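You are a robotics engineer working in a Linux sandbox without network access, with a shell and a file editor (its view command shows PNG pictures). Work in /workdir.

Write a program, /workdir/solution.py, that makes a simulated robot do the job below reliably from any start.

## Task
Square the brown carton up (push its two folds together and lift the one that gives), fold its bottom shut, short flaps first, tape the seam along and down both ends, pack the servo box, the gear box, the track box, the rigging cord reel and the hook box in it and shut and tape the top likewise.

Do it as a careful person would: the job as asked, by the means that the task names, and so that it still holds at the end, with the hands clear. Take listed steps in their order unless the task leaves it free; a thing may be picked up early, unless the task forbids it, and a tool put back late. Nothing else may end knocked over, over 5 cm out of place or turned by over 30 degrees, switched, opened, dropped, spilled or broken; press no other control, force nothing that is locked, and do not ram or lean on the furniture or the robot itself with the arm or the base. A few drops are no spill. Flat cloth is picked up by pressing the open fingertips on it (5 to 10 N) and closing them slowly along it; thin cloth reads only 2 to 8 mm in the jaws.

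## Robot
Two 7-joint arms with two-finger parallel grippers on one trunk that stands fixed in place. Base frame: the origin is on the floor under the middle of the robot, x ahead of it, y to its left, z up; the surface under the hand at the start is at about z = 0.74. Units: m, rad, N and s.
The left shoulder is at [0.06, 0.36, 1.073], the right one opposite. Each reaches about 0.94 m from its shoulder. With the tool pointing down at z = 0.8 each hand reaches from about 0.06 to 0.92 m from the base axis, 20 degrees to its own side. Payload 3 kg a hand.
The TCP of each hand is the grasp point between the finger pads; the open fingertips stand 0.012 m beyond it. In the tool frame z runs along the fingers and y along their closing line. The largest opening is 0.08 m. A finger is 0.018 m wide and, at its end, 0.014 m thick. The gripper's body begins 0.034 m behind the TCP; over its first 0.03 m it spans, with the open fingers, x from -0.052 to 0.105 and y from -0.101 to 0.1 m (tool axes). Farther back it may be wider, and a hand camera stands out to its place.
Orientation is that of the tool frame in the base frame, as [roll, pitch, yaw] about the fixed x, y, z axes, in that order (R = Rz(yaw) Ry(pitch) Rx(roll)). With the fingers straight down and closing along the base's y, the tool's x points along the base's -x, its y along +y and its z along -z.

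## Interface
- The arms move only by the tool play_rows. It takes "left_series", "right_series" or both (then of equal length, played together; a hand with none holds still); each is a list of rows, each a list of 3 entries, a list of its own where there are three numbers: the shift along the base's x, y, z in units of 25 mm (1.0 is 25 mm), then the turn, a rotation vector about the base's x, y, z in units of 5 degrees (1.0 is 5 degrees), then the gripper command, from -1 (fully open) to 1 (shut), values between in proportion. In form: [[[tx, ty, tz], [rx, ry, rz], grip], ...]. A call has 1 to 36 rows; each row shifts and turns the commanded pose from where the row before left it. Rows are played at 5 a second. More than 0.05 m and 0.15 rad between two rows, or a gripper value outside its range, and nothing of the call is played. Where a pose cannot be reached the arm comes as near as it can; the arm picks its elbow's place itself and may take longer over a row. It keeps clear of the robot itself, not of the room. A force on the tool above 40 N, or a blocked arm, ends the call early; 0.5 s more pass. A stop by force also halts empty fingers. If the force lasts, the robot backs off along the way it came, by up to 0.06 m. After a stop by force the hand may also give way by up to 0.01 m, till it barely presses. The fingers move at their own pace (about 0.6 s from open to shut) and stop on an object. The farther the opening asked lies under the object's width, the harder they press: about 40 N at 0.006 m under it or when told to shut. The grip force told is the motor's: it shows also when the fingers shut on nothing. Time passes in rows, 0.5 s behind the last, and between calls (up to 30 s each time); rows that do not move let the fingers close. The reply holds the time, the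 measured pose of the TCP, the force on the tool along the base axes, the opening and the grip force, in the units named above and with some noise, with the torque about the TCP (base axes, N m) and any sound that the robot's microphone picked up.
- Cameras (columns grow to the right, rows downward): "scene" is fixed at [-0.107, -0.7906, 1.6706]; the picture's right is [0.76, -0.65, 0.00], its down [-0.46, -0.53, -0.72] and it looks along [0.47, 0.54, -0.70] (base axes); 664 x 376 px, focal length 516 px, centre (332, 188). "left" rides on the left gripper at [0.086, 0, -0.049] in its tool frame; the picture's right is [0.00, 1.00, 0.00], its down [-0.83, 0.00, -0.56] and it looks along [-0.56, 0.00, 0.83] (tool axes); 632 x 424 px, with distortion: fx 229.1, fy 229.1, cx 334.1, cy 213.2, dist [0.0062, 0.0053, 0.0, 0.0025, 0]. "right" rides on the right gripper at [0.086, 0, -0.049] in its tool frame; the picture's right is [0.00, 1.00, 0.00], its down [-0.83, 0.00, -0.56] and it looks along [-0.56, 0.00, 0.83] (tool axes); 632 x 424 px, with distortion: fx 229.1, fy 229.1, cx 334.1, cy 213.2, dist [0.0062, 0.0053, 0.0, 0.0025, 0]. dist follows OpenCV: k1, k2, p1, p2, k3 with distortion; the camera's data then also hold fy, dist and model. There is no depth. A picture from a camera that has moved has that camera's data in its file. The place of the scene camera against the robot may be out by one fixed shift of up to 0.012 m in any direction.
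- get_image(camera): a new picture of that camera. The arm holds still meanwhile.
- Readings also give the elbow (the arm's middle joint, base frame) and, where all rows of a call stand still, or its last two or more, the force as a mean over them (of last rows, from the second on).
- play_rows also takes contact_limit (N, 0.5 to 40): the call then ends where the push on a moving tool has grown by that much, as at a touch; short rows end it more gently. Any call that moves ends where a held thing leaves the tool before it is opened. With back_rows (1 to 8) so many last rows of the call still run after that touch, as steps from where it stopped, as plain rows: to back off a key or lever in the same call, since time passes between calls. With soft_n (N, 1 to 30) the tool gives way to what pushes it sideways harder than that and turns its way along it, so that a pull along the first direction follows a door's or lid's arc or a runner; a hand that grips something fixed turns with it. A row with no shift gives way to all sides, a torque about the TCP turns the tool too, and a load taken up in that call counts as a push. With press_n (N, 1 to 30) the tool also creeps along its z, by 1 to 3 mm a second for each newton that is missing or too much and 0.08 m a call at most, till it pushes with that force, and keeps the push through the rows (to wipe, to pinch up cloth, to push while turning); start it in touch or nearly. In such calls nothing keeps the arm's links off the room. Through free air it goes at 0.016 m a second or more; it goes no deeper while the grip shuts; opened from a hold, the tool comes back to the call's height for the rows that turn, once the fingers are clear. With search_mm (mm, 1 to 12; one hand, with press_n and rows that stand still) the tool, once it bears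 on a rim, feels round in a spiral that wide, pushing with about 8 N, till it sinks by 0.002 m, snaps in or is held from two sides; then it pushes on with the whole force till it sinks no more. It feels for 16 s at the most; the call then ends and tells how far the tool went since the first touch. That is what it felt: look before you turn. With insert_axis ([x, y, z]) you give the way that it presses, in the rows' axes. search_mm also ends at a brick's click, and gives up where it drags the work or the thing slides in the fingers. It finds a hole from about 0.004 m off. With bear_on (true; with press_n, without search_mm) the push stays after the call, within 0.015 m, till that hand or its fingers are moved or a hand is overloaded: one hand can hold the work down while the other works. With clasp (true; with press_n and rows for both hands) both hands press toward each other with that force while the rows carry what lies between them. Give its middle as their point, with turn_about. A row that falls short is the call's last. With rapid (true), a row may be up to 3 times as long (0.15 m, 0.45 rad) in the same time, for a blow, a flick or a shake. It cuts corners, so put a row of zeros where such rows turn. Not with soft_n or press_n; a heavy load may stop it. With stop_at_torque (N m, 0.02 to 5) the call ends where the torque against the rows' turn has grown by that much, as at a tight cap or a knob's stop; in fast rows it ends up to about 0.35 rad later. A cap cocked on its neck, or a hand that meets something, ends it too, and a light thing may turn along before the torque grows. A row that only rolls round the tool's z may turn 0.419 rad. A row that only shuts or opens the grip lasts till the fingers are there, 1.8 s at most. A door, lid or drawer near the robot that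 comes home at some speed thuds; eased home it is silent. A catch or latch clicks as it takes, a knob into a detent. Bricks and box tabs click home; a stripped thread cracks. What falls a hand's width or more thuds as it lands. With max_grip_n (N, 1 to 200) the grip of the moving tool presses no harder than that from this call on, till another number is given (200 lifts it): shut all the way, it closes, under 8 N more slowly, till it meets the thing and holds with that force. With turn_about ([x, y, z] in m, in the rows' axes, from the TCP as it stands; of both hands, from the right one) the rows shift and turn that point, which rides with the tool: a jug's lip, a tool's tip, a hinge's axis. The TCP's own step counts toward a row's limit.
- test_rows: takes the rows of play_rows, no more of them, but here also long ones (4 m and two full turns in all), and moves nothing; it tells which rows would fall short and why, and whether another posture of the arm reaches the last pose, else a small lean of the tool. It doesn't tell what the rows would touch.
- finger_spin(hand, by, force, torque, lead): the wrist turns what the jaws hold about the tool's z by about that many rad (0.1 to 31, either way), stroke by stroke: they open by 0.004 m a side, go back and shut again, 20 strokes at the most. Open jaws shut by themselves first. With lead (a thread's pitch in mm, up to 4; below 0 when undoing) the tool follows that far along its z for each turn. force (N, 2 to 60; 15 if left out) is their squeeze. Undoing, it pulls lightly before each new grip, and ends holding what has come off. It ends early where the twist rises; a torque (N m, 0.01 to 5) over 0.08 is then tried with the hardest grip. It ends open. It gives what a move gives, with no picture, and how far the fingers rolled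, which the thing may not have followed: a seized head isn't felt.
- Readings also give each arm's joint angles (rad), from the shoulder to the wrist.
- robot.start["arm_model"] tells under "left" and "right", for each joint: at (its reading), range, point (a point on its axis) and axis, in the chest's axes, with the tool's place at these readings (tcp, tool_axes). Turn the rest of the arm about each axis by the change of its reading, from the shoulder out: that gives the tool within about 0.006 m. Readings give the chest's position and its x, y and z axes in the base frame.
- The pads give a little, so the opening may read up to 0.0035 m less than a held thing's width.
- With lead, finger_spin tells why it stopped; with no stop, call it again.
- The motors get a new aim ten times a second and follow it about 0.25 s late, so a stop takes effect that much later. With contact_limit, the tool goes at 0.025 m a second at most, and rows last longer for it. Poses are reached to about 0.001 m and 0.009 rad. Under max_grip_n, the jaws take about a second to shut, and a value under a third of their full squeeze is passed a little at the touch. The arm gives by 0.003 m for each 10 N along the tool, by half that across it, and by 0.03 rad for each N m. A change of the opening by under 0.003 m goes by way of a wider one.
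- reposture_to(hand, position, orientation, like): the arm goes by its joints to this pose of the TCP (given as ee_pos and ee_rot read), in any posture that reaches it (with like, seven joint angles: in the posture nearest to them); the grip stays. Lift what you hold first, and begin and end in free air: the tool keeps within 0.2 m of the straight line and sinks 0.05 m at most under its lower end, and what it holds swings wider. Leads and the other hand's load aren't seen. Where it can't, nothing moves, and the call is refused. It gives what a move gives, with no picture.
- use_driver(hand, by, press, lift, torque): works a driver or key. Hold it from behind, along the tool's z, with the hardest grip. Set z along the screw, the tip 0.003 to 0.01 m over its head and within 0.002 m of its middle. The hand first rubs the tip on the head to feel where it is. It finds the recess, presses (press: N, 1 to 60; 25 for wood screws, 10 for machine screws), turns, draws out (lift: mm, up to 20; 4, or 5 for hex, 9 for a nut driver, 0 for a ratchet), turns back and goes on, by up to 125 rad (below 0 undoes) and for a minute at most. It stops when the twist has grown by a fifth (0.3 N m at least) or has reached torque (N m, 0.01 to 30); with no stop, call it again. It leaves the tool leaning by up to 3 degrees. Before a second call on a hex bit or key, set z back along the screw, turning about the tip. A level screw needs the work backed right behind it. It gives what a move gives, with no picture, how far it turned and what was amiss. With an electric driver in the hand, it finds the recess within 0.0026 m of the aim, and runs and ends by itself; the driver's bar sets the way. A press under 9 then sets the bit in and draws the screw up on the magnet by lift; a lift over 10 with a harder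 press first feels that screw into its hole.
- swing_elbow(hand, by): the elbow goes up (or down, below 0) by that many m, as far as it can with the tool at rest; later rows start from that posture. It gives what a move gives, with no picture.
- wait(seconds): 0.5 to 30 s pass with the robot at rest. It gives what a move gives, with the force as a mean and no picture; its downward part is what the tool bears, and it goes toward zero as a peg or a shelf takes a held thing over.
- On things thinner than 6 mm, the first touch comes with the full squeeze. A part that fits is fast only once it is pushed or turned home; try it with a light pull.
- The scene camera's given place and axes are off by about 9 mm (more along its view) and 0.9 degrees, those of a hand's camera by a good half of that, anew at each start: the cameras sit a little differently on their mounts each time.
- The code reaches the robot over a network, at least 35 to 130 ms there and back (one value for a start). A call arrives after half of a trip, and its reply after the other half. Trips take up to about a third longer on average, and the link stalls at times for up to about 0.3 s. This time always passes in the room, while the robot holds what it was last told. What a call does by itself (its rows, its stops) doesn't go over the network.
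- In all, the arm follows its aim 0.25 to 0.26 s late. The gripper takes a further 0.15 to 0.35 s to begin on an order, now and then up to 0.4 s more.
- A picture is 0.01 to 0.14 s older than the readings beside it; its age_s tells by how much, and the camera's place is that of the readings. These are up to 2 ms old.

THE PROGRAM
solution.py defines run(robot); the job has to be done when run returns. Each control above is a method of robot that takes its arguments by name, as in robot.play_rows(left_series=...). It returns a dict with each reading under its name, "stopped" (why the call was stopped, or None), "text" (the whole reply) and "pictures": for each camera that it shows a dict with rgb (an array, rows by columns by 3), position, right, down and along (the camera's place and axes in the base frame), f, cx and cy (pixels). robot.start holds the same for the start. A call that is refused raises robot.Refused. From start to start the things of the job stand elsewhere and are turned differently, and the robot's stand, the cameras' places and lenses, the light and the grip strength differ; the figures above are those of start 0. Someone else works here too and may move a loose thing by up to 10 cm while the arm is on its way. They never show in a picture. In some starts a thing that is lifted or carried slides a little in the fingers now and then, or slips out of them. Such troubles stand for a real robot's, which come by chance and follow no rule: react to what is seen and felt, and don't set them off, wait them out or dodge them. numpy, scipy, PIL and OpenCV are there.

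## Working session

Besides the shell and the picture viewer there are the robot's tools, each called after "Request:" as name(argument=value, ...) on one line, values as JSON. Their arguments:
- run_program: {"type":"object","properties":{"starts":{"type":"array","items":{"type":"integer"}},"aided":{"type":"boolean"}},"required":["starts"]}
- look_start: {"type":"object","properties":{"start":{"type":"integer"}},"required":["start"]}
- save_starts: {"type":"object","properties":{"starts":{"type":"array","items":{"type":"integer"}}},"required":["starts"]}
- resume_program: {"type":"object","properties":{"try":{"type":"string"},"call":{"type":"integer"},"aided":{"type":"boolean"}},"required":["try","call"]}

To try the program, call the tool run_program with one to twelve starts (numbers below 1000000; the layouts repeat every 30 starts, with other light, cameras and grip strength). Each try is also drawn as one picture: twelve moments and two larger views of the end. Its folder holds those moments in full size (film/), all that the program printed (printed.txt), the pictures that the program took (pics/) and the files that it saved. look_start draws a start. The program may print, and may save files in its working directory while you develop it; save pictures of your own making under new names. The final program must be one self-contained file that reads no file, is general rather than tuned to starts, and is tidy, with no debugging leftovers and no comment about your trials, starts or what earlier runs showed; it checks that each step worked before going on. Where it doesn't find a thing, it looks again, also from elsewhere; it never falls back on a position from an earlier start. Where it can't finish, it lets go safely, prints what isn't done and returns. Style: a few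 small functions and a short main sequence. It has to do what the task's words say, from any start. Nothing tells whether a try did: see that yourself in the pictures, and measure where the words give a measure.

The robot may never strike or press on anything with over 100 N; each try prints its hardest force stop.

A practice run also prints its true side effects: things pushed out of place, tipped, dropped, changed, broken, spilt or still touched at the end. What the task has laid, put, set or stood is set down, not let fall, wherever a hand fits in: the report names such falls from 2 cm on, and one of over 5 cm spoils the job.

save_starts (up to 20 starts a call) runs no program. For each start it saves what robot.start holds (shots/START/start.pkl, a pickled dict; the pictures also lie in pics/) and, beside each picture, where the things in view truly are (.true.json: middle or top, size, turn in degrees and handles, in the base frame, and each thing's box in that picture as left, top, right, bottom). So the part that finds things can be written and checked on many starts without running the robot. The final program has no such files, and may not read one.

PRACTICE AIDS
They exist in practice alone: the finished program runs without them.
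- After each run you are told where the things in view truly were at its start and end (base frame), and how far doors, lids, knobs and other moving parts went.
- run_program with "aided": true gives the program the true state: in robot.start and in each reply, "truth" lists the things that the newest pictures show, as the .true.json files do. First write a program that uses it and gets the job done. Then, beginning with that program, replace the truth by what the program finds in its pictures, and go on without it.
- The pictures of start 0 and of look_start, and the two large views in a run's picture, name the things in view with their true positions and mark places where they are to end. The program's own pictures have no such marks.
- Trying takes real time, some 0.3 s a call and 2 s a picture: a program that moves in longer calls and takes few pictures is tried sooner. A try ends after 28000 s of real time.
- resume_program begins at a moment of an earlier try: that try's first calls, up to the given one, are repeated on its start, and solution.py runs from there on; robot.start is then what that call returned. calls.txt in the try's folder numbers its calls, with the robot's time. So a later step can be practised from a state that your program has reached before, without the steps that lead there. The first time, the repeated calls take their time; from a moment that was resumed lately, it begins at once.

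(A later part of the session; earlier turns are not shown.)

View /workdir/v/a.png

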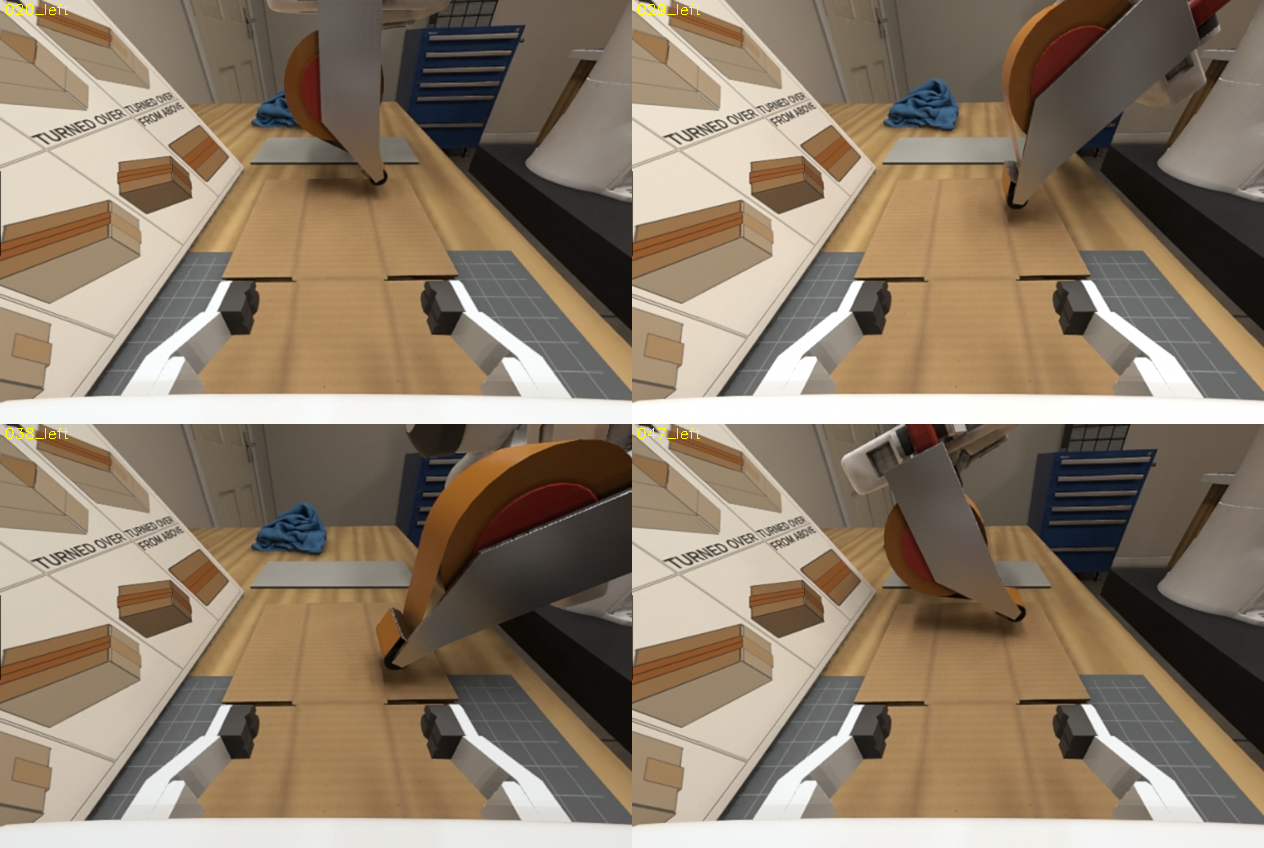

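```bash
cd /workdir && ls && cat lib1.py sq.py fl.py gn.py
```

```text
dbg.py
e1.py
e2.py
e3.py
fl.py
geo.py
gn.py
ik.py
lay.py
lib0.py
lib1.py
mk.sh
mont.py
p.sh
pics
runs
shots
solution.py
sq.py
start0
t1.py
v
import numpy as np, cv2, json, pickle
from scipy.spatial.transform import Rotation as Rot, Slerp
np.set_printoptions(precision=4, suppress=True, linewidth=160)
X, Y, Z = np.eye(3)
HANDS=('left','right')
_log=open('log.txt','w')
def log(*a): print(*a,file=_log,flush=True)
def V(*a): return np.array(a, float)
def unit(v): return np.asarray(v,float)/np.linalg.norm(v)
def rot(axis, deg): return Rot.from_rotvec(unit(axis)*np.radians(deg)).as_matrix()
def frame(z, x):
    z = unit(z); x = unit(x - z*np.dot(x, z)); return np.column_stack([x, np.cross(z, x), z])
def sind(a): return np.sin(np.radians(a))
def cosd(a): return np.cos(np.radians(a))
DOWN = frame(-Z, -X)
class Bot:
    def __init__(s, robot):
        s.r = robot; s.last = robot.start
        s.grip = {h: (1 if s.last[h+'_finger_force']>5 else 1 - 2*min(1, s.last[h+'_opening']/0.08)) for h in HANDS}
        s.cmd = {}
        for h in HANDS: s.sync(h)
    def sync(s,h): s.cmd[h]=(s.pos(h),s.ori(h))
    def pos(s, h): return np.array(s.last[h+'_ee_pos'])
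    def ori(s, h): return Rot.from_euler('xyz', s.last[h+'_ee_rot']).as_matrix()
    def rows(s, h, way, v, w):
        (p, R), g = s.cmd[h], s.grip[h]
        out = []
        for q in way:
            p1 = p if q[0] is None else np.array(q[0],float); R1 = R if len(q)<2 or q[1] is None else q[1]
            if len(q)>2 and q[2] is not None: g = q[2]
            rv = Rot.from_matrix(R1@R.T).as_rotvec()
            n = max(1, int(np.ceil(max(np.linalg.norm(p1-p)/v, np.linalg.norm(rv)/w)-1e-6)))
            out += [[list((p1-p)/n/0.025), list(np.degrees(rv)/n/5), float(g)]]*n
            p, R = p1, R1
        s.grip[h] = g; s.cmd[h]=(p,R)
        return out
    def go(s, left=None, right=None, v=0.04, w=0.14, still=0, **kw):
        ser = {h: s.rows(h, way, v, w) for h, way in (('left',left),('right',right)) if way}
        n = max(map(len, ser.values()))+still
        for h in ser: ser[h] = ser[h] + [[[0,0,0],[0,0,0],s.grip[h]]]*(n-len(ser[h]))
        for i in range(0, n, 36):
            s.last = s.r.play_rows(**{h+'_series': r[i:i+36] for h, r in ser.items()}, **kw)
            if s.last['stopped']:
                log('STOP', s.last['stopped'][:150])
                for h in ser: s.sync(h)
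                break
            extra=[l for l in s.last['text'].split('\n') if not l.startswith(('time','left_','right_','chest','left joints','right joints','stops so'))]
            if extra: log('TXT',extra)
        for h in ser:
            e=np.linalg.norm(s.pos(h)-s.cmd[h][0]); er=Rot.from_matrix(s.ori(h)@s.cmd[h][1].T).magnitude()
            if e>.008+.0005*np.linalg.norm(s.last[h+'_force']) or er>.08: log('OFF',h,s.pos(h)-s.cmd[h][0],round(er,3),s.last[h+'_joint angles']); s.sync(h)
        return s.last
    def by(s,h,d,g=None): return [(s.cmd[h][0]+d,None,g)]
    def pic(s, cam):
        s.seen = s.r.get_image(camera=cam)
        return s.seen['pictures'][cam]
def truth(r): return {t['name'].replace('brown carton ',''): t for t in r.get('truth', [])}
def tr(b, tag='', pic=None, flaps=True):
    if pic: b.pic(pic)
    T = truth(b.seen if pic else b.last)
    c = T.get('brown carton', {})
    s = ' '.join('%s=%.0f' % (n[0]+n.split()[1][0].upper(), t['now']) for n, t in sorted(T.items()) if 'now' in t and (flaps or 'wall' in n))
    log('[%s] t=%.1f' % (tag, b.last['time']), c.get('centre'), c.get('yaw'), c.get('tilt'), s, '| FL', b.last['left_force'], 'FR', b.last['right_force'])
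    return T
def which(robot):
    p=V(*truth(robot.start)['back wall']['pivot'][:2])
    L=[(.462,-.322),(.426,-.317),(.433,-.334),(.48,-.328),(.458,-.382),(.474,-.426),(.466,-.43),(.481,-.428),(.421,-.327),(.394,-.415),(.497,-.375),(.493,-.383),(.564,-.428),(.518,-.33),(.627,-.42),(.455,-.323),(.519,-.321),(.544,-.331),(.591,-.416),(.494,-.431),(.616,-.431),(.459,-.37),(.675,-.361),(.515,-.376),(.447,-.326),(.599,-.427),(.58,-.274),(.431,-.377),(.42,-.263),(.43,-.325)]
    return int(np.argmin(np.linalg.norm(np.array(L)-p,axis=1)))
def cframe(T):
    c=V(*T['brown carton']['centre']); c[2]=.74; a=np.radians(T['brown carton']['yaw'])
    u=-V(np.cos(a),np.sin(a),0); return c,u,np.cross(u,Z)
def square(b,c,u,w,hold=2):
    loc=lambda h:((b.pos(h)-c)@np.column_stack([u,w,Z])).round(4)
    P=lambda a,z,s=0:c+u*a+Z*z+w*s
    def hand(p,pt,lean,roll,yaw):
        R=rot(Z,-yaw)@rot(u,roll)@frame(-Z*cosd(lean)-u*sind(lean),-u)
        return (p-R@pt,R,-.25)
    E=lambda a,z,lean=22,roll=12,yaw=0:hand(P(a,z,.008),V(-.009,-.025,.012),lean,roll,yaw)
    K=lambda a,z,roll:hand(P(a,z,-.025),V(0,.03,.012),0,roll,45)
    RL=frame(-Z,u)
    L=P(.113,.0145); Rr,RR,g=E(-.248,.004)
    b.go(left=[(L+Z*.1,RL,0)],right=[(Rr+Z*.1,RR,g)])
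    b.go(left=[(L,RL)],right=[(Rr,RR)],v=.02)
    b.go(left=b.by('left',-u*.015),right=b.by('right',u*.015),v=.003,still=2)
    tr(b,'pre',flaps=False)
    lw,rw=[],[]
    for th,rel in [(4,0),(6,0),(8,0),(10,.2),(12,.3),(14,.4),(17,.5),(20,.6),(24,.65),(28,.7),(32,.75),(36,.8),(40,.85),(45,.85)]:
        lw.append((P(.098+rel*.011-.14*(1-cosd(th)),.0145),)); rw.append(E(-.233-rel*.011,.004+.14*(sind(th)-sind(2))))
    b.go(left=lw,right=rw,v=.02,still=2); lw,rw=[],[]
    tr(b,th,'scene',flaps=False); log('   ',loc('left'),loc('right'))
    left=lambda th:(P(-.04+.14*cosd(th)+max(.0075,.047-.0685*cosd(th)),max(.0145,.0685*sind(th)-.036)),)
    for th in range(48,94,3):
        f=np.interp(th,[45,84],[0,1])
        lw.append(left(th)); rw.append(E(-.2425+.002*f,.004-.003*f+.14*(sind(th)-sind(2)),22-22*f,12+3*f,45*f))
    b.go(left=lw,right=rw,v=.02,still=2)
    tr(b,th,'scene',flaps=False); log('   ',loc('left'),loc('right'))
    b.go(left=b.by('left',u*.005),right=[K(-.197,.145,8),K(-.197,.1425,0)],v=.003,w=.05,still=2); tr(b,'cap',flaps=False); log('   ',loc('left'),loc('right'))
    b.go(left=b.by('left',u*.05+Z*.01)+b.by('left',u*.15+Z*.2),v=.03)
    T=tr(b,'leftoff',flaps=False)
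    arc=lambda th,d:K(-.197-.14*cosd(th),.0065+.14*sind(th)-d,0)
    for ths in (range(93,112,3),range(114,136,3)):
        b.go(right=[arc(t,.004) for t in ths],v=.02,still=2); tr(b,ths[-1],flaps=False); log('   ',loc('right'))
    b.last=b.r.wait(seconds=hold); tr(b,'held',flaps=False)
    for ths in (range(135,113,-3),range(111,99,-3)):
        b.go(right=[arc(t,0) for t in ths],v=.02,still=2); tr(b,ths[-1],flaps=False)
    b.go(right=b.by('right',-u*.01+Z*.01)+b.by('right',-u*.05+Z*.02),v=.005)
    b.go(right=[(V(.42,-.42,1.1),DOWN)],left=[(V(.45,.2,1.1),DOWN)])
    tr(b,'rel','scene')
def boxpose(b):
    """centre, long axis, tube axis (toward top flaps) from the truth"""
    b.pic('scene'); T=truth(b.seen)
    for cam in ('right','left'):
        if 'back wall' not in T or 'right wall' not in T: b.pic(cam); T.update(truth(b.seen))
    r,k=T['right wall'],T['back wall']
    ax=V(*r['axis']); B=V(*r['pivot']); C=V(*k['pivot']); u=unit(V(*k['centre'])-C)
    d=(C-B)-u*np.dot(C-B,u); u=unit(u-unit(d)*.0015/.1)
    return (B+C)/2+u*.1,u,-unit(ax),r['now']
def flap_pose(hinge,n,f,s,t,g=-.5,back=0):
    z=n*cosd(t)-Z*sind(t); N=n*cosd(f)-Z*sind(f)
    tip=hinge+s*(n*sind(f)+Z*cosd(f))-N*(.003+back+.009*abs(sind(f-t)))
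    return (tip-z*.012,frame(z,Z),g)
TABLE=.74
def roll_over(b,c,u,half,shift,steps,camera,drop):
    """steps: (turn, finger-line angle, tilt, height of box centre, along)"""
    def pose(sign,turn,line,tilt,centre,gap):
        n=-sign*u; m=rot(u,line)@-Z
        z=n*cosd(tilt)+m*sind(tilt)
        p=centre+rot(u,turn)@shift-n*(half+gap+.009*abs(sind(tilt)))-z*.012
        return (p,frame(z,-camera*m),-.3)
    def both(step,gap):
        turn,line,tilt,h=step
        centre=V(c[0],c[1],TABLE+h)
        return pose(1,turn,line,tilt,centre,gap),pose(-1,turn,line,tilt,centre,gap)
    def go(list_,**kw):
        l,r=zip(*[both(*a) for a in list_]); return b.go(left=list(l),right=list(r),**kw)
    l,r=both(steps[0],.025)
    b.go(left=[(l[0]+Z*.13+u*.03,DOWN),(l[0]+Z*.1,l[1],l[2]),l],right=[(r[0]+Z*.13-u*.03,DOWN),(r[0]+Z*.1,r[1],r[2]),r])
    go([(steps[0],.004)],v=.02); go([(steps[0],-.003)],v=.003,still=3); tr(b,'clamp','scene')
    go([(s,-.003) for s in steps[1:]],v=.02,still=3); tr(b,'rolled','scene')
    go([(steps[-1],.025)],v=.01)
    b.go(left=b.by('left',Z*.18+u*.03),right=b.by('right',Z*.18-u*.03))
    b.go(left=[(V(.45,.2,1.1),DOWN)],right=[(V(.42,-.42,1.1),DOWN)]); tr(b,'done','scene')
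def stand(b,c,u):
    w=np.cross(u,Z)
    steps=[(0,-30,30,.0735)]+[(a,a-30,30,.0735*cosd(a)+.115*sind(a)+.012) for a in range(0,91,6)]+[(90,60,30,.1155)]
    roll_over(b,c,u,.103,Z*.015-w*.008,steps,1,0)
def gun(b,tag,cam=None):
    if cam: b.pic(cam)
    T=truth(b.seen if cam else b.last); g=T.get('red tape gun',{})
    log('[%s] t=%.1f'%(tag,b.last['time']),g.get('centre'),'F',b.last['right_force'],'T',b.last['right_wrist_torque'],b.last['right_opening'],'roller',(b.pos('right')+b.ori('right')@ROLLER).round(4))
    for n in T:
        if 'tape' in n and 'gun' not in n: log('   ',T[n])
    return g
ROLLER=V(-.190,-.036,-.002)
def gunpose(p,t,lean):
    gx=-Z*cosd(lean)-t*sind(lean); gy=-t*cosd(lean)+Z*sind(lean)
    R=np.column_stack([-gx,gy,-np.cross(gx,gy)])
    return (p-R@ROLLER,R)
def look_from(c,target,up):
    """tool pose that puts the hand camera at c, looking at target; up = picture's up"""
    a=unit(target-c); d=unit(-up+a*np.dot(up,a)); r=np.cross(d,a)
    R=np.column_stack([r,d,a])@np.column_stack([V(0,1,0),unit(V(-.83,0,-.56)),unit(V(-.56,0,.83))]).T
    return (c-R@V(.086,0,-.049),R)
def take_gun(b):
    b.go(right=[(V(.42,-.46,1.0),DOWN)])
    b.pic('right'); g=truth(b.seen)['red tape gun']; c=V(*g['centre']); R=rot(Z,g['yaw'])
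    p=c+R@V(-.05,-.016,-.002)
    b.go(right=[(p+Z*.08,R@DOWN,-.2),(p,)],v=.02)
    b.go(right=[(None,None,1)],still=5)
    b.go(right=b.by('right',Z*.03),v=.01); b.go(right=b.by('right',Z*.25),v=.03)
    return p,R@DOWN
```

```bash
cd /workdir && cat e1.py e2.py e3.py ik.py mk.sh p.sh lay.py geo.py mont.py
```

```text
def run(robot):
    b = Bot(robot)
    c,u,w=cframe(truth(robot.start))
    square(b,c,u,w)
    c,u,w,th=boxpose(b); log(c,u,w,th)
    u[2]=0
    stand(b,c,unit(u))
    log(boxpose(b))
def run(robot):
    b = Bot(robot)
    b.go(left=b.by('left',V(0,.07,.1)),right=b.by('right',V(0,-.07,.1)))
    b.go(left=[(V(.4,.1,1.1),DOWN)],right=[(V(.5,-.42,1.1),DOWN)])
    c,u,w,th=boxpose(b); log(c,u,w,th); u[2]=0; u=unit(u); w=np.cross(u,Z)
    def both(L,**kw):
        b.go(left=[flap_pose(c-w*.07+Z*.046,w,*a) for a in L],right=[flap_pose(c+w*.07+Z*.046,-w,*a) for a in L],**kw)
    b.go(left=[(V(.36,-.05,1.1),rot(Z,-90)@DOWN),(V(.36,-.15,1.1),frame(X-Z,Z))],right=[(V(.62,-.3,1.1),frame(-X-Z,Z))])
    both([(0,.13,40,-.9,.03),(0,.05,40,-.9,.02)]); log(b.last['left_joint angles'],b.last['right_joint angles'])
    S=lambda a:np.interp(a,[0,40,90],[.055,.05,.035])
    for f0 in range(0,90,9):
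        both([(a,S(a),40,-.9) for a in (f0+3,f0+6,f0+9)],v=.01,still=3); tr(b,f0+9,'scene' if f0 in(0,81) else None)
        if b.last['stopped']: break
    b.last=robot.wait(seconds=30); tr(b,'held')
    both([(a,S(a),40,-.9) for a in range(f0+9,-1,-10)],v=.01,still=3); tr(b,'off','scene')
def run(robot):
    b = Bot(robot); take_gun(b); t=-X
    b.go(left=[look_from(V(.48,.0,.93),V(.48,-.22,.76),Z)])
    b.go(right=[gunpose(V(.52,-.25,.9),t,70)],w=.1)
    for y,lean,z0 in ((-.29,0,.016),(-.23,45,.014),(-.17,65,.008),(-.26,-20,.017)):
        P=lambda x,z:gunpose(V(x,y,.74+z),t,lean)
        b.go(right=[P(.515,.08),P(.515,.032)],w=.1)
        b.go(right=[P(.515,z0)],v=.003,still=8); gun(b,lean)
        for x in (.50,.48,.44):
            b.go(right=[P(x,z0)],v=.005); gun(b,x)
        b.go(right=[P(.42,.05)],v=.005); gun(b,'up','left')
import numpy as np, pickle
from scipy.spatial.transform import Rotation as Rot
np.set_printoptions(precision=3, suppress=True, linewidth=170)
X,Y,Z=np.eye(3)
def V(*a): return np.array(a,float)
def unit(v): return np.asarray(v,float)/np.linalg.norm(v)
def rot(axis,deg): return Rot.from_rotvec(unit(axis)*np.radians(deg)).as_matrix()
def frame(z,x):
    z=unit(z); x=unit(x-z*np.dot(x,z)); return np.column_stack([x,np.cross(z,x),z])
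def sind(a): return np.sin(np.radians(a))
def cosd(a): return np.cos(np.radians(a))
DOWN=frame(-Z,-X)
S=pickle.load(open('/workdir/shots/3/start.pkl','rb')); CH=V(0,0,1.073)
def rod(a,t):
    K=np.array([[0,-a[2],a[1]],[a[2],0,-a[0]],[-a[1],a[0],0]]); return np.eye(3)+np.sin(t)*K+(1-np.cos(t))*K@K
class Arm:
    def __init__(s,h):
        m=S['arm_model'][h]; s.at=V(*m['at']); s.ax=[unit(a) for a in m['axis']]; s.pt=np.array(m['point'])+CH
        s.lo,s.hi=np.array(m['range']).T; s.tcp=V(*m['tcp'])+CH; s.R0=Rot.from_matrix(np.array(m['tool_axes']).T).as_matrix()
    def fk(s,q):
        R=np.eye(3); t=np.zeros(3); A=[];P=[]
        for i in range(7):
            A.append(R@s.ax[i]); P.append(R@s.pt[i]+t)
            Ri=rod(s.ax[i],q[i]-s.at[i]); t=t+R@(s.pt[i]-Ri@s.pt[i]); R=R@Ri
        return R@s.tcp+t,R@s.R0,np.array(A),np.array(P)
    def ik(s,p,R,q,n=25):
        q=q.copy()
        for it in range(n):
            p0,R0,A,P=s.fk(q); e=np.r_[p-p0,.3*Rot.from_matrix(R@R0.T).as_rotvec()]
            J=np.vstack([np.cross(A,p0-P).T,.3*A.T])
            g=-.03*(q-s.at)*V(1,0,1,0,.3,0,0)+.15*(np.exp(-(q-s.lo)/.15)-np.exp(-(s.hi-q)/.15))
            Ji=J.T@np.linalg.inv(J@J.T+1e-4*np.eye(6))
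            dq=Ji@e+(np.eye(7)-Ji@J)@g*(it<n-4)
            q=np.clip(q+dq/max(1,np.abs(dq).max()/.3),s.lo,s.hi)
        p0,R0,A,P=s.fk(q)
        return q,np.linalg.norm(p-p0)+.3*Rot.from_matrix(R@R0.T).magnitude(),P
    def path(s,way,q=None,show=True,step=.2):
        q=s.at.copy() if q is None else q; worst=9
        for k,(p,R) in enumerate(way):
            p0,R0,_,_=s.fk(q); rv=Rot.from_matrix(R@R0.T).as_rotvec()
            n=int(max(np.linalg.norm(rv)/step,np.linalg.norm(p-p0)/.08))+1
            for f in np.arange(1,n+1)/n:
                q,e,P=s.ik(p0+(p-p0)*f,Rot.from_rotvec(rv*f).as_matrix()@R0,q,25 if f==1 else 8)
            mg=np.minimum(q-s.lo,s.hi-q); worst=min(worst,mg.min() if e<.003 else -e)
            if show: print(k,'q',q,'err %.3f'%e,'marg %.2f j%d'%(mg.min(),mg.argmin()+1),'elb',P[3],'wr',P[4])
        return q,worst
L,Rr=Arm('left'),Arm('right')
#!/bin/bash
cat "$@" > /workdir/solution.py
#!/bin/bash
d=$(ls -d /workdir/runs/* | tail -1); echo $d; cat $(find $d -name log.txt)
import json,glob,numpy as np
np.set_printoptions(precision=3,suppress=True,linewidth=200)
def things(s):
    T={}
    for f in sorted(glob.glob(f'/workdir/shots/{s}/pics/*.true.json')):
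        for t in json.load(open(f))['things']: T[t['name'].replace('brown carton ','')]=t
    return T
if __name__=='__main__':
  for s in range(30):
    T=things(s); o='%2d '%s
    k=T['back wall']; C=np.array(k['pivot'][:2]); u=np.array(k['centre'][:2])-C; u/=np.linalg.norm(u); w=np.array([u[1],-u[0]])
    o+='C %s yaw %4.0f '%(C,np.degrees(np.arctan2(-u[0],u[1])))
    g=T.get('red tape gun')
    if g:
        a=np.radians(g['yaw']); gx=np.array([np.cos(a),np.sin(a)]); gx*=np.sign(gx[0]); gy=np.array([-gx[1],gx[0]]); r=np.array(g['centre'][:2])+.041*gx+.009*gy
        o+='gun %s %3.0f roll u %.3f w %.3f '%(np.array(g['centre'][:2]),g['yaw'],(r-C)@u,(r-C)@w)
    if 'goods board' in T: o+=' board %s %3.0f'%(np.array(T['goods board']['centre'][:2]),T['goods board']['yaw'])
    print(o)
import numpy as np, cv2, json
def load(f):
    f=f[:-4] if f.endswith('.png') else f
    c=json.load(open(f+'.json')); c={k:(np.array(v) if isinstance(v,list) else v) for k,v in c.items()}
    c['rgb']=cv2.imread(f+'.png')[:,:,::-1]; return c
def project(c,P):
    d=np.asarray(P,float)-c['position']; z=d@c['along']; x=d@c['right']/z; y=d@c['down']/z
    if 'dist' in c:
        k1,k2,p1,p2,k3=c['dist']; r2=x*x+y*y; k=1+k1*r2+k2*r2**2+k3*r2**3
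        x,y=x*k+2*p1*x*y+p2*(r2+2*x*x), y*k+p1*(r2+2*y*y)+2*p2*x*y
    return np.stack([c['cx']+c['f']*x, c['cy']+c.get('fy',c['f'])*y],-1)
def ray(c,uv):
    K=np.array([[c['f'],0,c['cx']],[0,c.get('fy',c['f']),c['cy']],[0,0,1]])
    n=cv2.undistortPoints(np.array(uv,float).reshape(-1,1,2),K,np.array(c.get('dist',np.zeros(5)),float)).reshape(-1,2)
    return n[:,:1]*c['right']+n[:,1:]*c['down']+c['along']
def onz(c,uv,z):
    r=ray(c,uv); return c['position']+r*((z-c['position'][2])/r[:,2:])
def ortho(c,x0,x1,y0,y1,z,res=0.0003,grid=0.01):
    xs=np.arange(x1,x0,-res); ys=np.arange(y1,y0,-res)
    P=np.stack(list(np.meshgrid(xs,ys,indexing='ij'))+[np.full((len(xs),len(ys)),z)],-1)
    uv=project(c,P).astype(np.float32)
    im=cv2.remap(np.ascontiguousarray(c['rgb'][:,:,::-1]),uv[...,0],uv[...,1],cv2.INTER_CUBIC)
    if grid:
        o=im.copy()
        for x in np.arange(np.ceil(x0/grid),x1/grid)*grid:
            r=int(round((x1-x)/res)); cv2.line(o,(0,r),(im.shape[1],r),(255,255,0),1); cv2.putText(im,'%.2f'%x,(0,r),0,.4,(0,0,0),1)
        for y in np.arange(np.ceil(y0/grid),y1/grid)*grid:
            r=int(round((y1-y)/res)); cv2.line(o,(r,0),(r,im.shape[0]),(255,255,0),1); cv2.putText(im,'%d'%round(y*100),(r,12),0,.4,(0,0,0),1)
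        im=cv2.addWeighted(im,.75,o,.25,0)
    return im
import sys,cv2,numpy as np
# usage: mont.py out cols scale files...
out,cols,sc=sys.argv[1],int(sys.argv[2]),float(sys.argv[3])
ims=[]
for f in sys.argv[4:]:
    flip=f.endswith('@'); f=f.rstrip('@')
    im=cv2.imread(f)
    if flip: im=im[::-1,::-1].copy()
    im=cv2.resize(im,None,fx=sc,fy=sc,interpolation=cv2.INTER_CUBIC if sc>1 else cv2.INTER_AREA)
    cv2.putText(im,f.split('/')[-1][:-4],(4,14),0,0.5,(0,255,255),1)
    ims.append(im)
H=max(i.shape[0] for i in ims);W=max(i.shape[1] for i in ims)
ims=[cv2.copyMakeBorder(i,0,H-i.shape[0],0,W-i.shape[1],0) for i in ims]
while len(ims)%cols: ims.append(np.zeros_like(ims[0]))
cv2.imwrite(out,np.vstack([np.hstack(ims[i:i+cols]) for i in range(0,len(ims),cols)]))
```

View /workdir/start0/pics/000_scene.png

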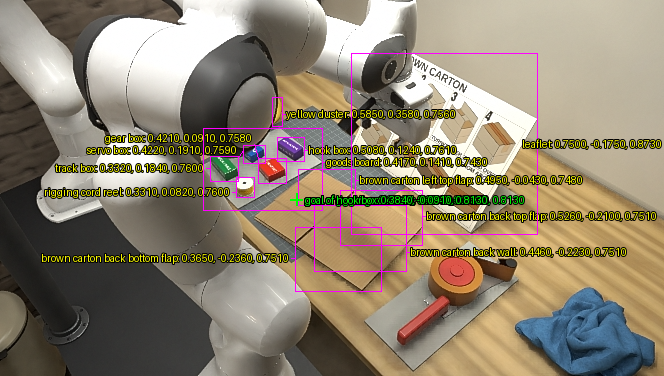

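```bash
cd /workdir && ls -t v | head -50; ls runs; ls runs/025_start3 runs/025_start3/*; cat shots/3/pics/*scene*.true.json | head -c 6000
```

```text
a.png
b.png
m.png
003_start0
004_start0
005_start3
006_start3
007_start11
007_start3
007_start4
008_start3
009_start3
010_start3
011_start3
012_start3
013_start3
014_start3
015_start3
016_start3
017_start3
018_start3
019_start3
020_start3
021_start3
022_start3
023_start3
024_start3
025_start3
runs/025_start3/calls.txt
runs/025_start3/film.png
runs/025_start3/log.txt
runs/025_start3/printed.txt
runs/025_start3/solution.py

runs/025_start3:
calls.txt
film
film.png
log.txt
pics
printed.txt
solution.py

runs/025_start3/film:
00_0s.png
01_5s.png
02_11s.png
03_18s.png
04_25s.png
05_32s.png
06_45s.png
07_51s.png
08_58s.png
09_66s.png
10_72s.png
11_72s.png

runs/025_start3/pics:
000_left.json
000_left.png
000_right.json
000_right.png
000_scene.json
000_scene.png
002_right.json
002_right.png
020_left.json
020_left.png
029_left.json
029_left.png
038_left.json
038_left.png
047_left.json
047_left.png
{"time_s": 0.0, "things": [{"name": "brown carton", "centre": [0.478, -0.088, 0.742], "size": [0.2, 0.091, 0.004], "yaw": -89.0, "tilt": 0, "foot_top_z": [0.74, 0.743]}, {"name": "servo box", "centre": [0.428, 0.194, 0.759], "size": [0.062, 0.044, 0.026], "yaw": -87.0, "tilt": 0, "foot_top_z": [0.746, 0.772], "box": [273, 145, 297, 170]}, {"name": "brown carton inside", "top": [0.438, -0.088, 0.813], "size": [0.188, 0.128], "yaw": -89.0}, {"name": "gear box", "centre": [0.427, 0.094, 0.758], "size": [0.056, 0.05, 0.024], "yaw": -96.0, "tilt": 0, "foot_top_z": [0.746, 0.77], "box": [280, 169, 305, 194]}, {"name": "track box", "centre": [0.338, 0.187, 0.76], "size": [0.084, 0.036, 0.028], "yaw": -94.0, "tilt": 0, "foot_top_z": [0.746, 0.774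], "box": [239, 149, 257, 180]}, {"name": "rigging cord reel", "centre": [0.337, 0.085, 0.76], "size": [0.044, 0.044, 0.028], "yaw": 89.0, "tilt": 0, "foot_top_z": [0.746, 0.774], "box": [242, 178, 264, 201]}, {"name": "hook box", "centre": [0.514, 0.128, 0.761], "size": [0.07, 0.034, 0.03], "yaw": -85.0, "tilt": 0, "foot_top_z": [0.746, 0.776], "box": [315, 152, 338, 181]}, {"name": "brown carton back wall", "centre": [0.479, -0.228, 0.751], "moves": "turns", "axis": [-1.0, -0.01, 0.0], "pivot": [0.48, -0.328, 0.749], "now": 178.0, "shut_open": [90.0, 0.0], "box": [318, 242, 406, 343]}, {"name": "yellow duster", "centre": [0.585, 0.359, 0.756], "corners": [[0.486, 0.293, 0.744], [0.499, 0.246, 0.757], [0.677, 0.455, 0.758], [0.616, 0.446, 0.741]], "top_z": 0.788, "box": [299, 99, 353, 147]}, {"name": "brown carton back top flap", "centre": [0.56, -0.227, 0.751], "handles": [[0.588, -0.226, 0.751]], "moves": "turns", "axis": [-0.01, 1.0, 0.0], "pivot": [0.525, -0.227, 0.751], "now": 0.0, "shut_open": [90.0, 0.0], "box": [365, 237, 445, 327]}, {"name": "blue bench towel", "centre": [0.445, 0.39, 0.756], "corners": [[0.369, 0.348, 0.757], [0.478, 0.295, 0.765], [0.556, 0.427, 0.743], [0.494, 0.541, 0.741]], "top_z": 0.792, "box": [252, 99, 315, 141]}, {"name": "brown carton right wall", "centre": [0.479, -0.258, 0.744], "moves": "turns", "axis": [-1.0, -0.01, 0.0], "pivot": [0.479, -0.188, 0.743], "now": 2.0, "shut_open": [90.0, 0.0], "box": [352, 330, 404, 344]}, {"name": "brown carton right top flap", "centre": [0.557, -0.257, 0.744], "handles": [[0.584, -0.257, 0.744]], "moves": "turns", "axis": [0.01, -1.0, 0.03], "pivot": [0.521, -0.257, 0.744], "now": -0.0, "shut_open": [90.0, 0.0], "box": [406, 318, 443, 329]}, {"name": "goods board", "centre": [0.422, 0.144, 0.743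], "size": [0.2, 0.27, 0.006], "yaw": -91.0, "tilt": 0, "foot_top_z": [0.74, 0.746], "box": [226, 145, 354, 211]}, {"name": "brown carton back bottom flap", "centre": [0.398, -0.228, 0.751], "handles": [[0.371, -0.261, 0.751]], "moves": "turns", "axis": [0.01, -1.0, 0.0], "pivot": [0.433, -0.228, 0.751], "now": 0.0, "shut_open": [90.0, 0.0], "box": [282, 253, 350, 352]}, {"name": "brown carton right bottom flap", "centre": [0.402, -0.258, 0.744], "handles": [[0.374, -0.236, 0.743]], "moves": "turns", "axis": [-0.01, 1.0, -0.03], "pivot": [0.438, -0.258, 0.744], "now": -0.0, "shut_open": [90.0, 0.0], "box": [308, 341, 350, 353]}]}
```

```bash
cd /workdir && python mont.py v/m.png 2 1.4 runs/025_start3/pics/002_right.png runs/025_start3/pics/020_left.png runs/025_start3/pics/038_left.png runs/025_start3/film/06_45s.png; cat runs/022_start3/calls.txt | tail -40 | cut -c1-200
```

```text
26 54.2 s play_rows
27 58.4 s play_rows
28 58.4 s get_image
29 58.2 s get_image
30 58.3 s get_image
31 62.3 s play_rows
32 66.5 s play_rows
33 66.5 s get_image
34 67.9 s play_rows
35 69.2 s play_rows
36 70.6 s play_rows
37 72.0 s play_rows
38 75.1 s play_rows
39 78.3 s play_rows
40 81.5 s play_rows
41 84.6 s play_rows
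42 115.2 s wait
43 118.3 s play_rows
44 148.9 s wait
45 148.9 s get_image
46 150.3 s play_rows
47 153.7 s play_rows
48 153.7 s get_image
49 159.3 s play_rows
50 160.6 s play_rows
51 164.2 s play_rows
52 164.3 s get_image
53 166.0 s play_rows
54 168.0 s play_rows
55 169.8 s play_rows
56 171.6 s play_rows
57 173.3 s play_rows
58 175.1 s play_rows
59 176.9 s play_rows
60 178.6 s play_rows
61 180.4 s play_rows
62 180.5 s get_image
63 211.0 s wait
64 215.0 s play_rows
65 215.1 s get_image
```

View /workdir/v/m.png

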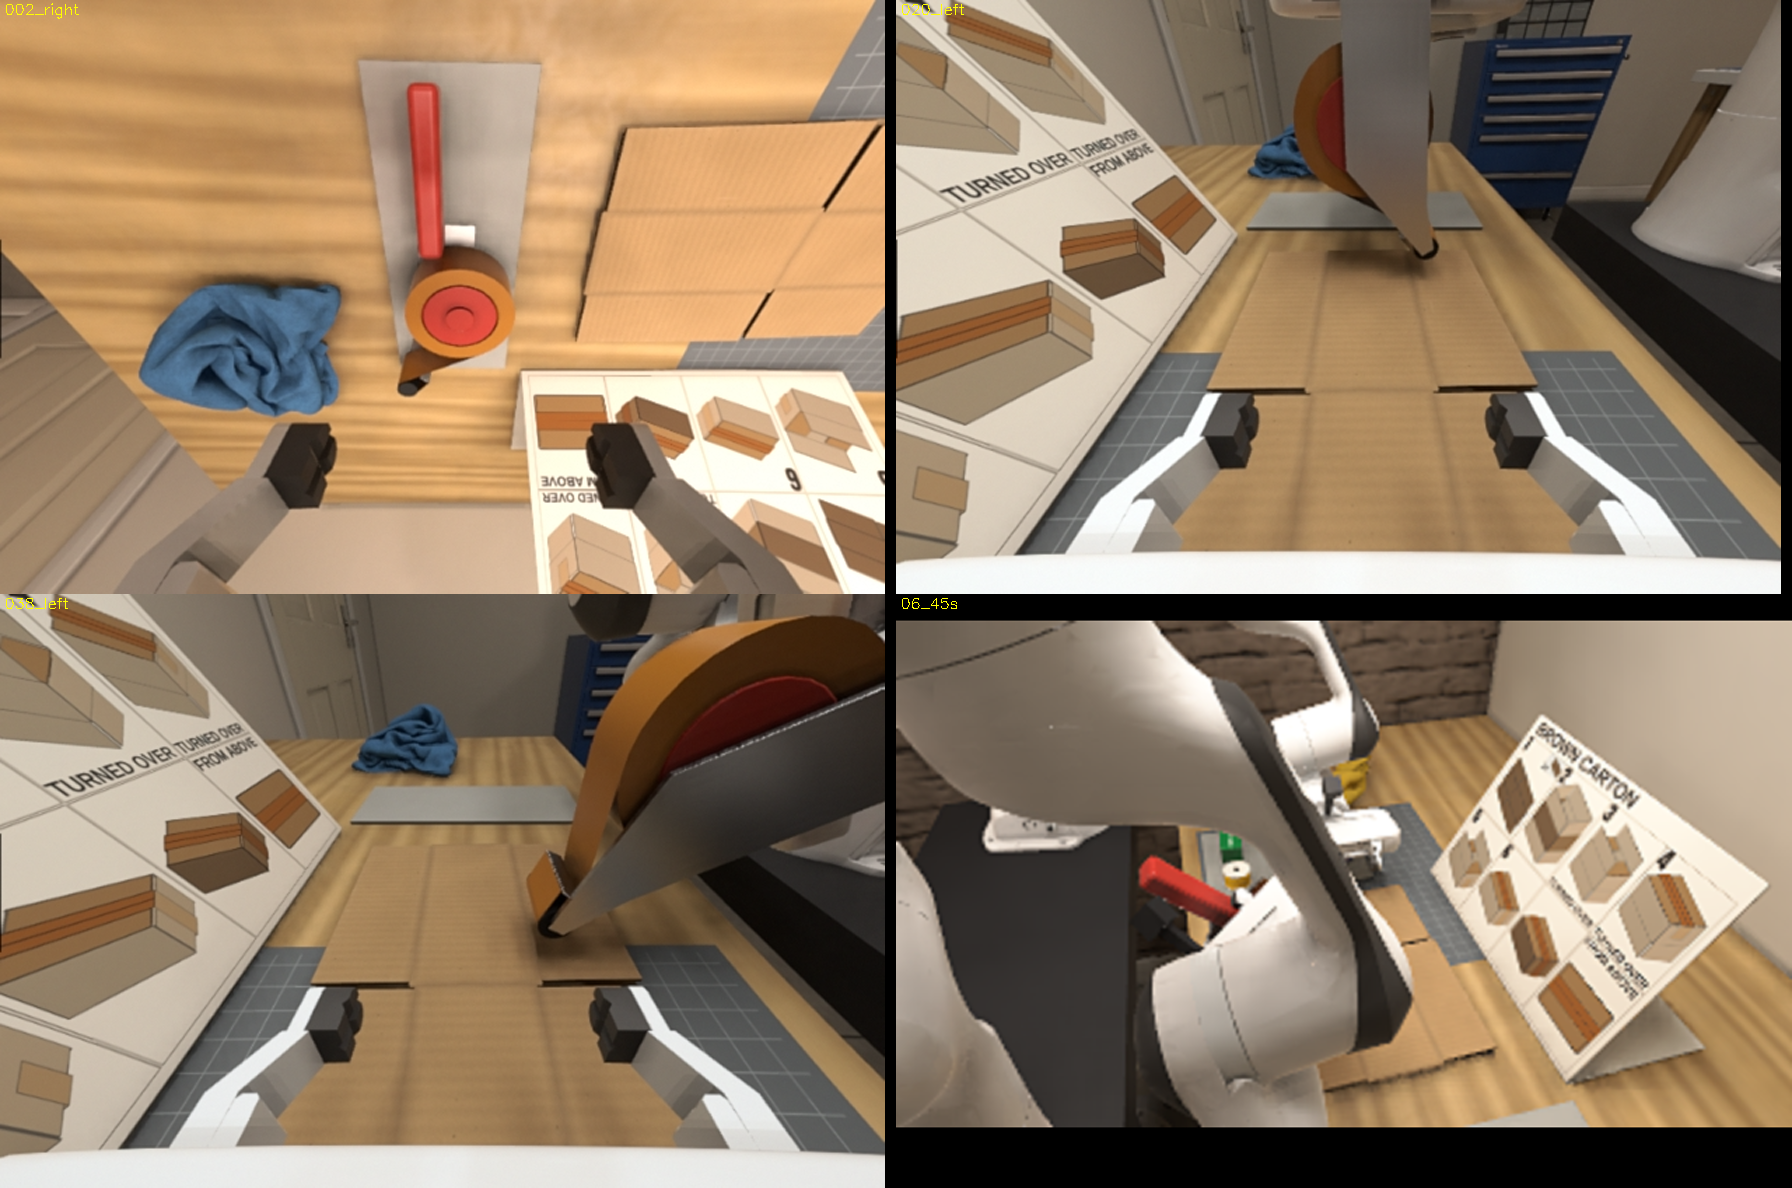

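```bash
cd /workdir && python -c "
import cv2,numpy as np
a=cv2.imread('runs/025_start3/pics/038_left.png')[130:280,330:480]
b=cv2.imread('runs/025_start3/pics/002_right.png')[150:300,255:405]
c=cv2.imread('runs/025_start3/pics/029_left.png')[80:230,300:450]
d=cv2.imread('runs/025_start3/pics/047_left.png')[80:230,300:450]
f=lambda i:cv2.resize(i,None,fx=5,fy=5,interpolation=cv2.INTER_CUBIC)
cv2.imwrite('v/a.png',np.vstack([np.hstack([f(a),f(b)]),np.hstack([f(c),f(d)])]))"; ls runs/02[34]_start3/pics runs/003_start0/pics runs/004_start0/pics
```

```text
runs/003_start0/pics:
000_left.json
000_left.png
000_right.json
000_right.png
000_scene.json
000_scene.png
003_right.json
003_right.png
005_right.json
005_right.png
008_right.json
008_right.png
010_right.json
010_right.png
013_right.json
013_right.png
016_right.json
016_right.png
018_right.json
018_right.png
020_right.json
020_right.png
021_scene.json
021_scene.png

runs/004_start0/pics:
000_left.json
000_left.png
000_right.json
000_right.png
000_scene.json
000_scene.png
002_right.json
002_right.png
005_right.json
005_right.png
007_right.json
007_right.png
010_right.json
010_right.png
012_right.json
012_right.png
015_right.json
015_right.png
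018_right.json
018_right.png
020_right.json
020_right.png
023_right.json
023_right.png

runs/023_start3/pics:
000_left.json
000_left.png
000_right.json
000_right.png
000_scene.json
000_scene.png
002_right.json
002_right.png
006_right.json
006_right.png
008_scene.json
008_scene.png
010_right.json
010_right.png
013_right.json
013_right.png

runs/024_start3/pics:
000_left.json
000_left.png
000_right.json
000_right.png
000_scene.json
000_scene.png
002_right.json
002_right.png
010_left.json
010_left.png
018_left.json
018_left.png
021_left.json
021_left.png
026_left.json
026_left.png
028_left.json
028_left.png
033_left.json
033_left.png
036_left.json
036_left.png
038_left.json
038_left.png
```

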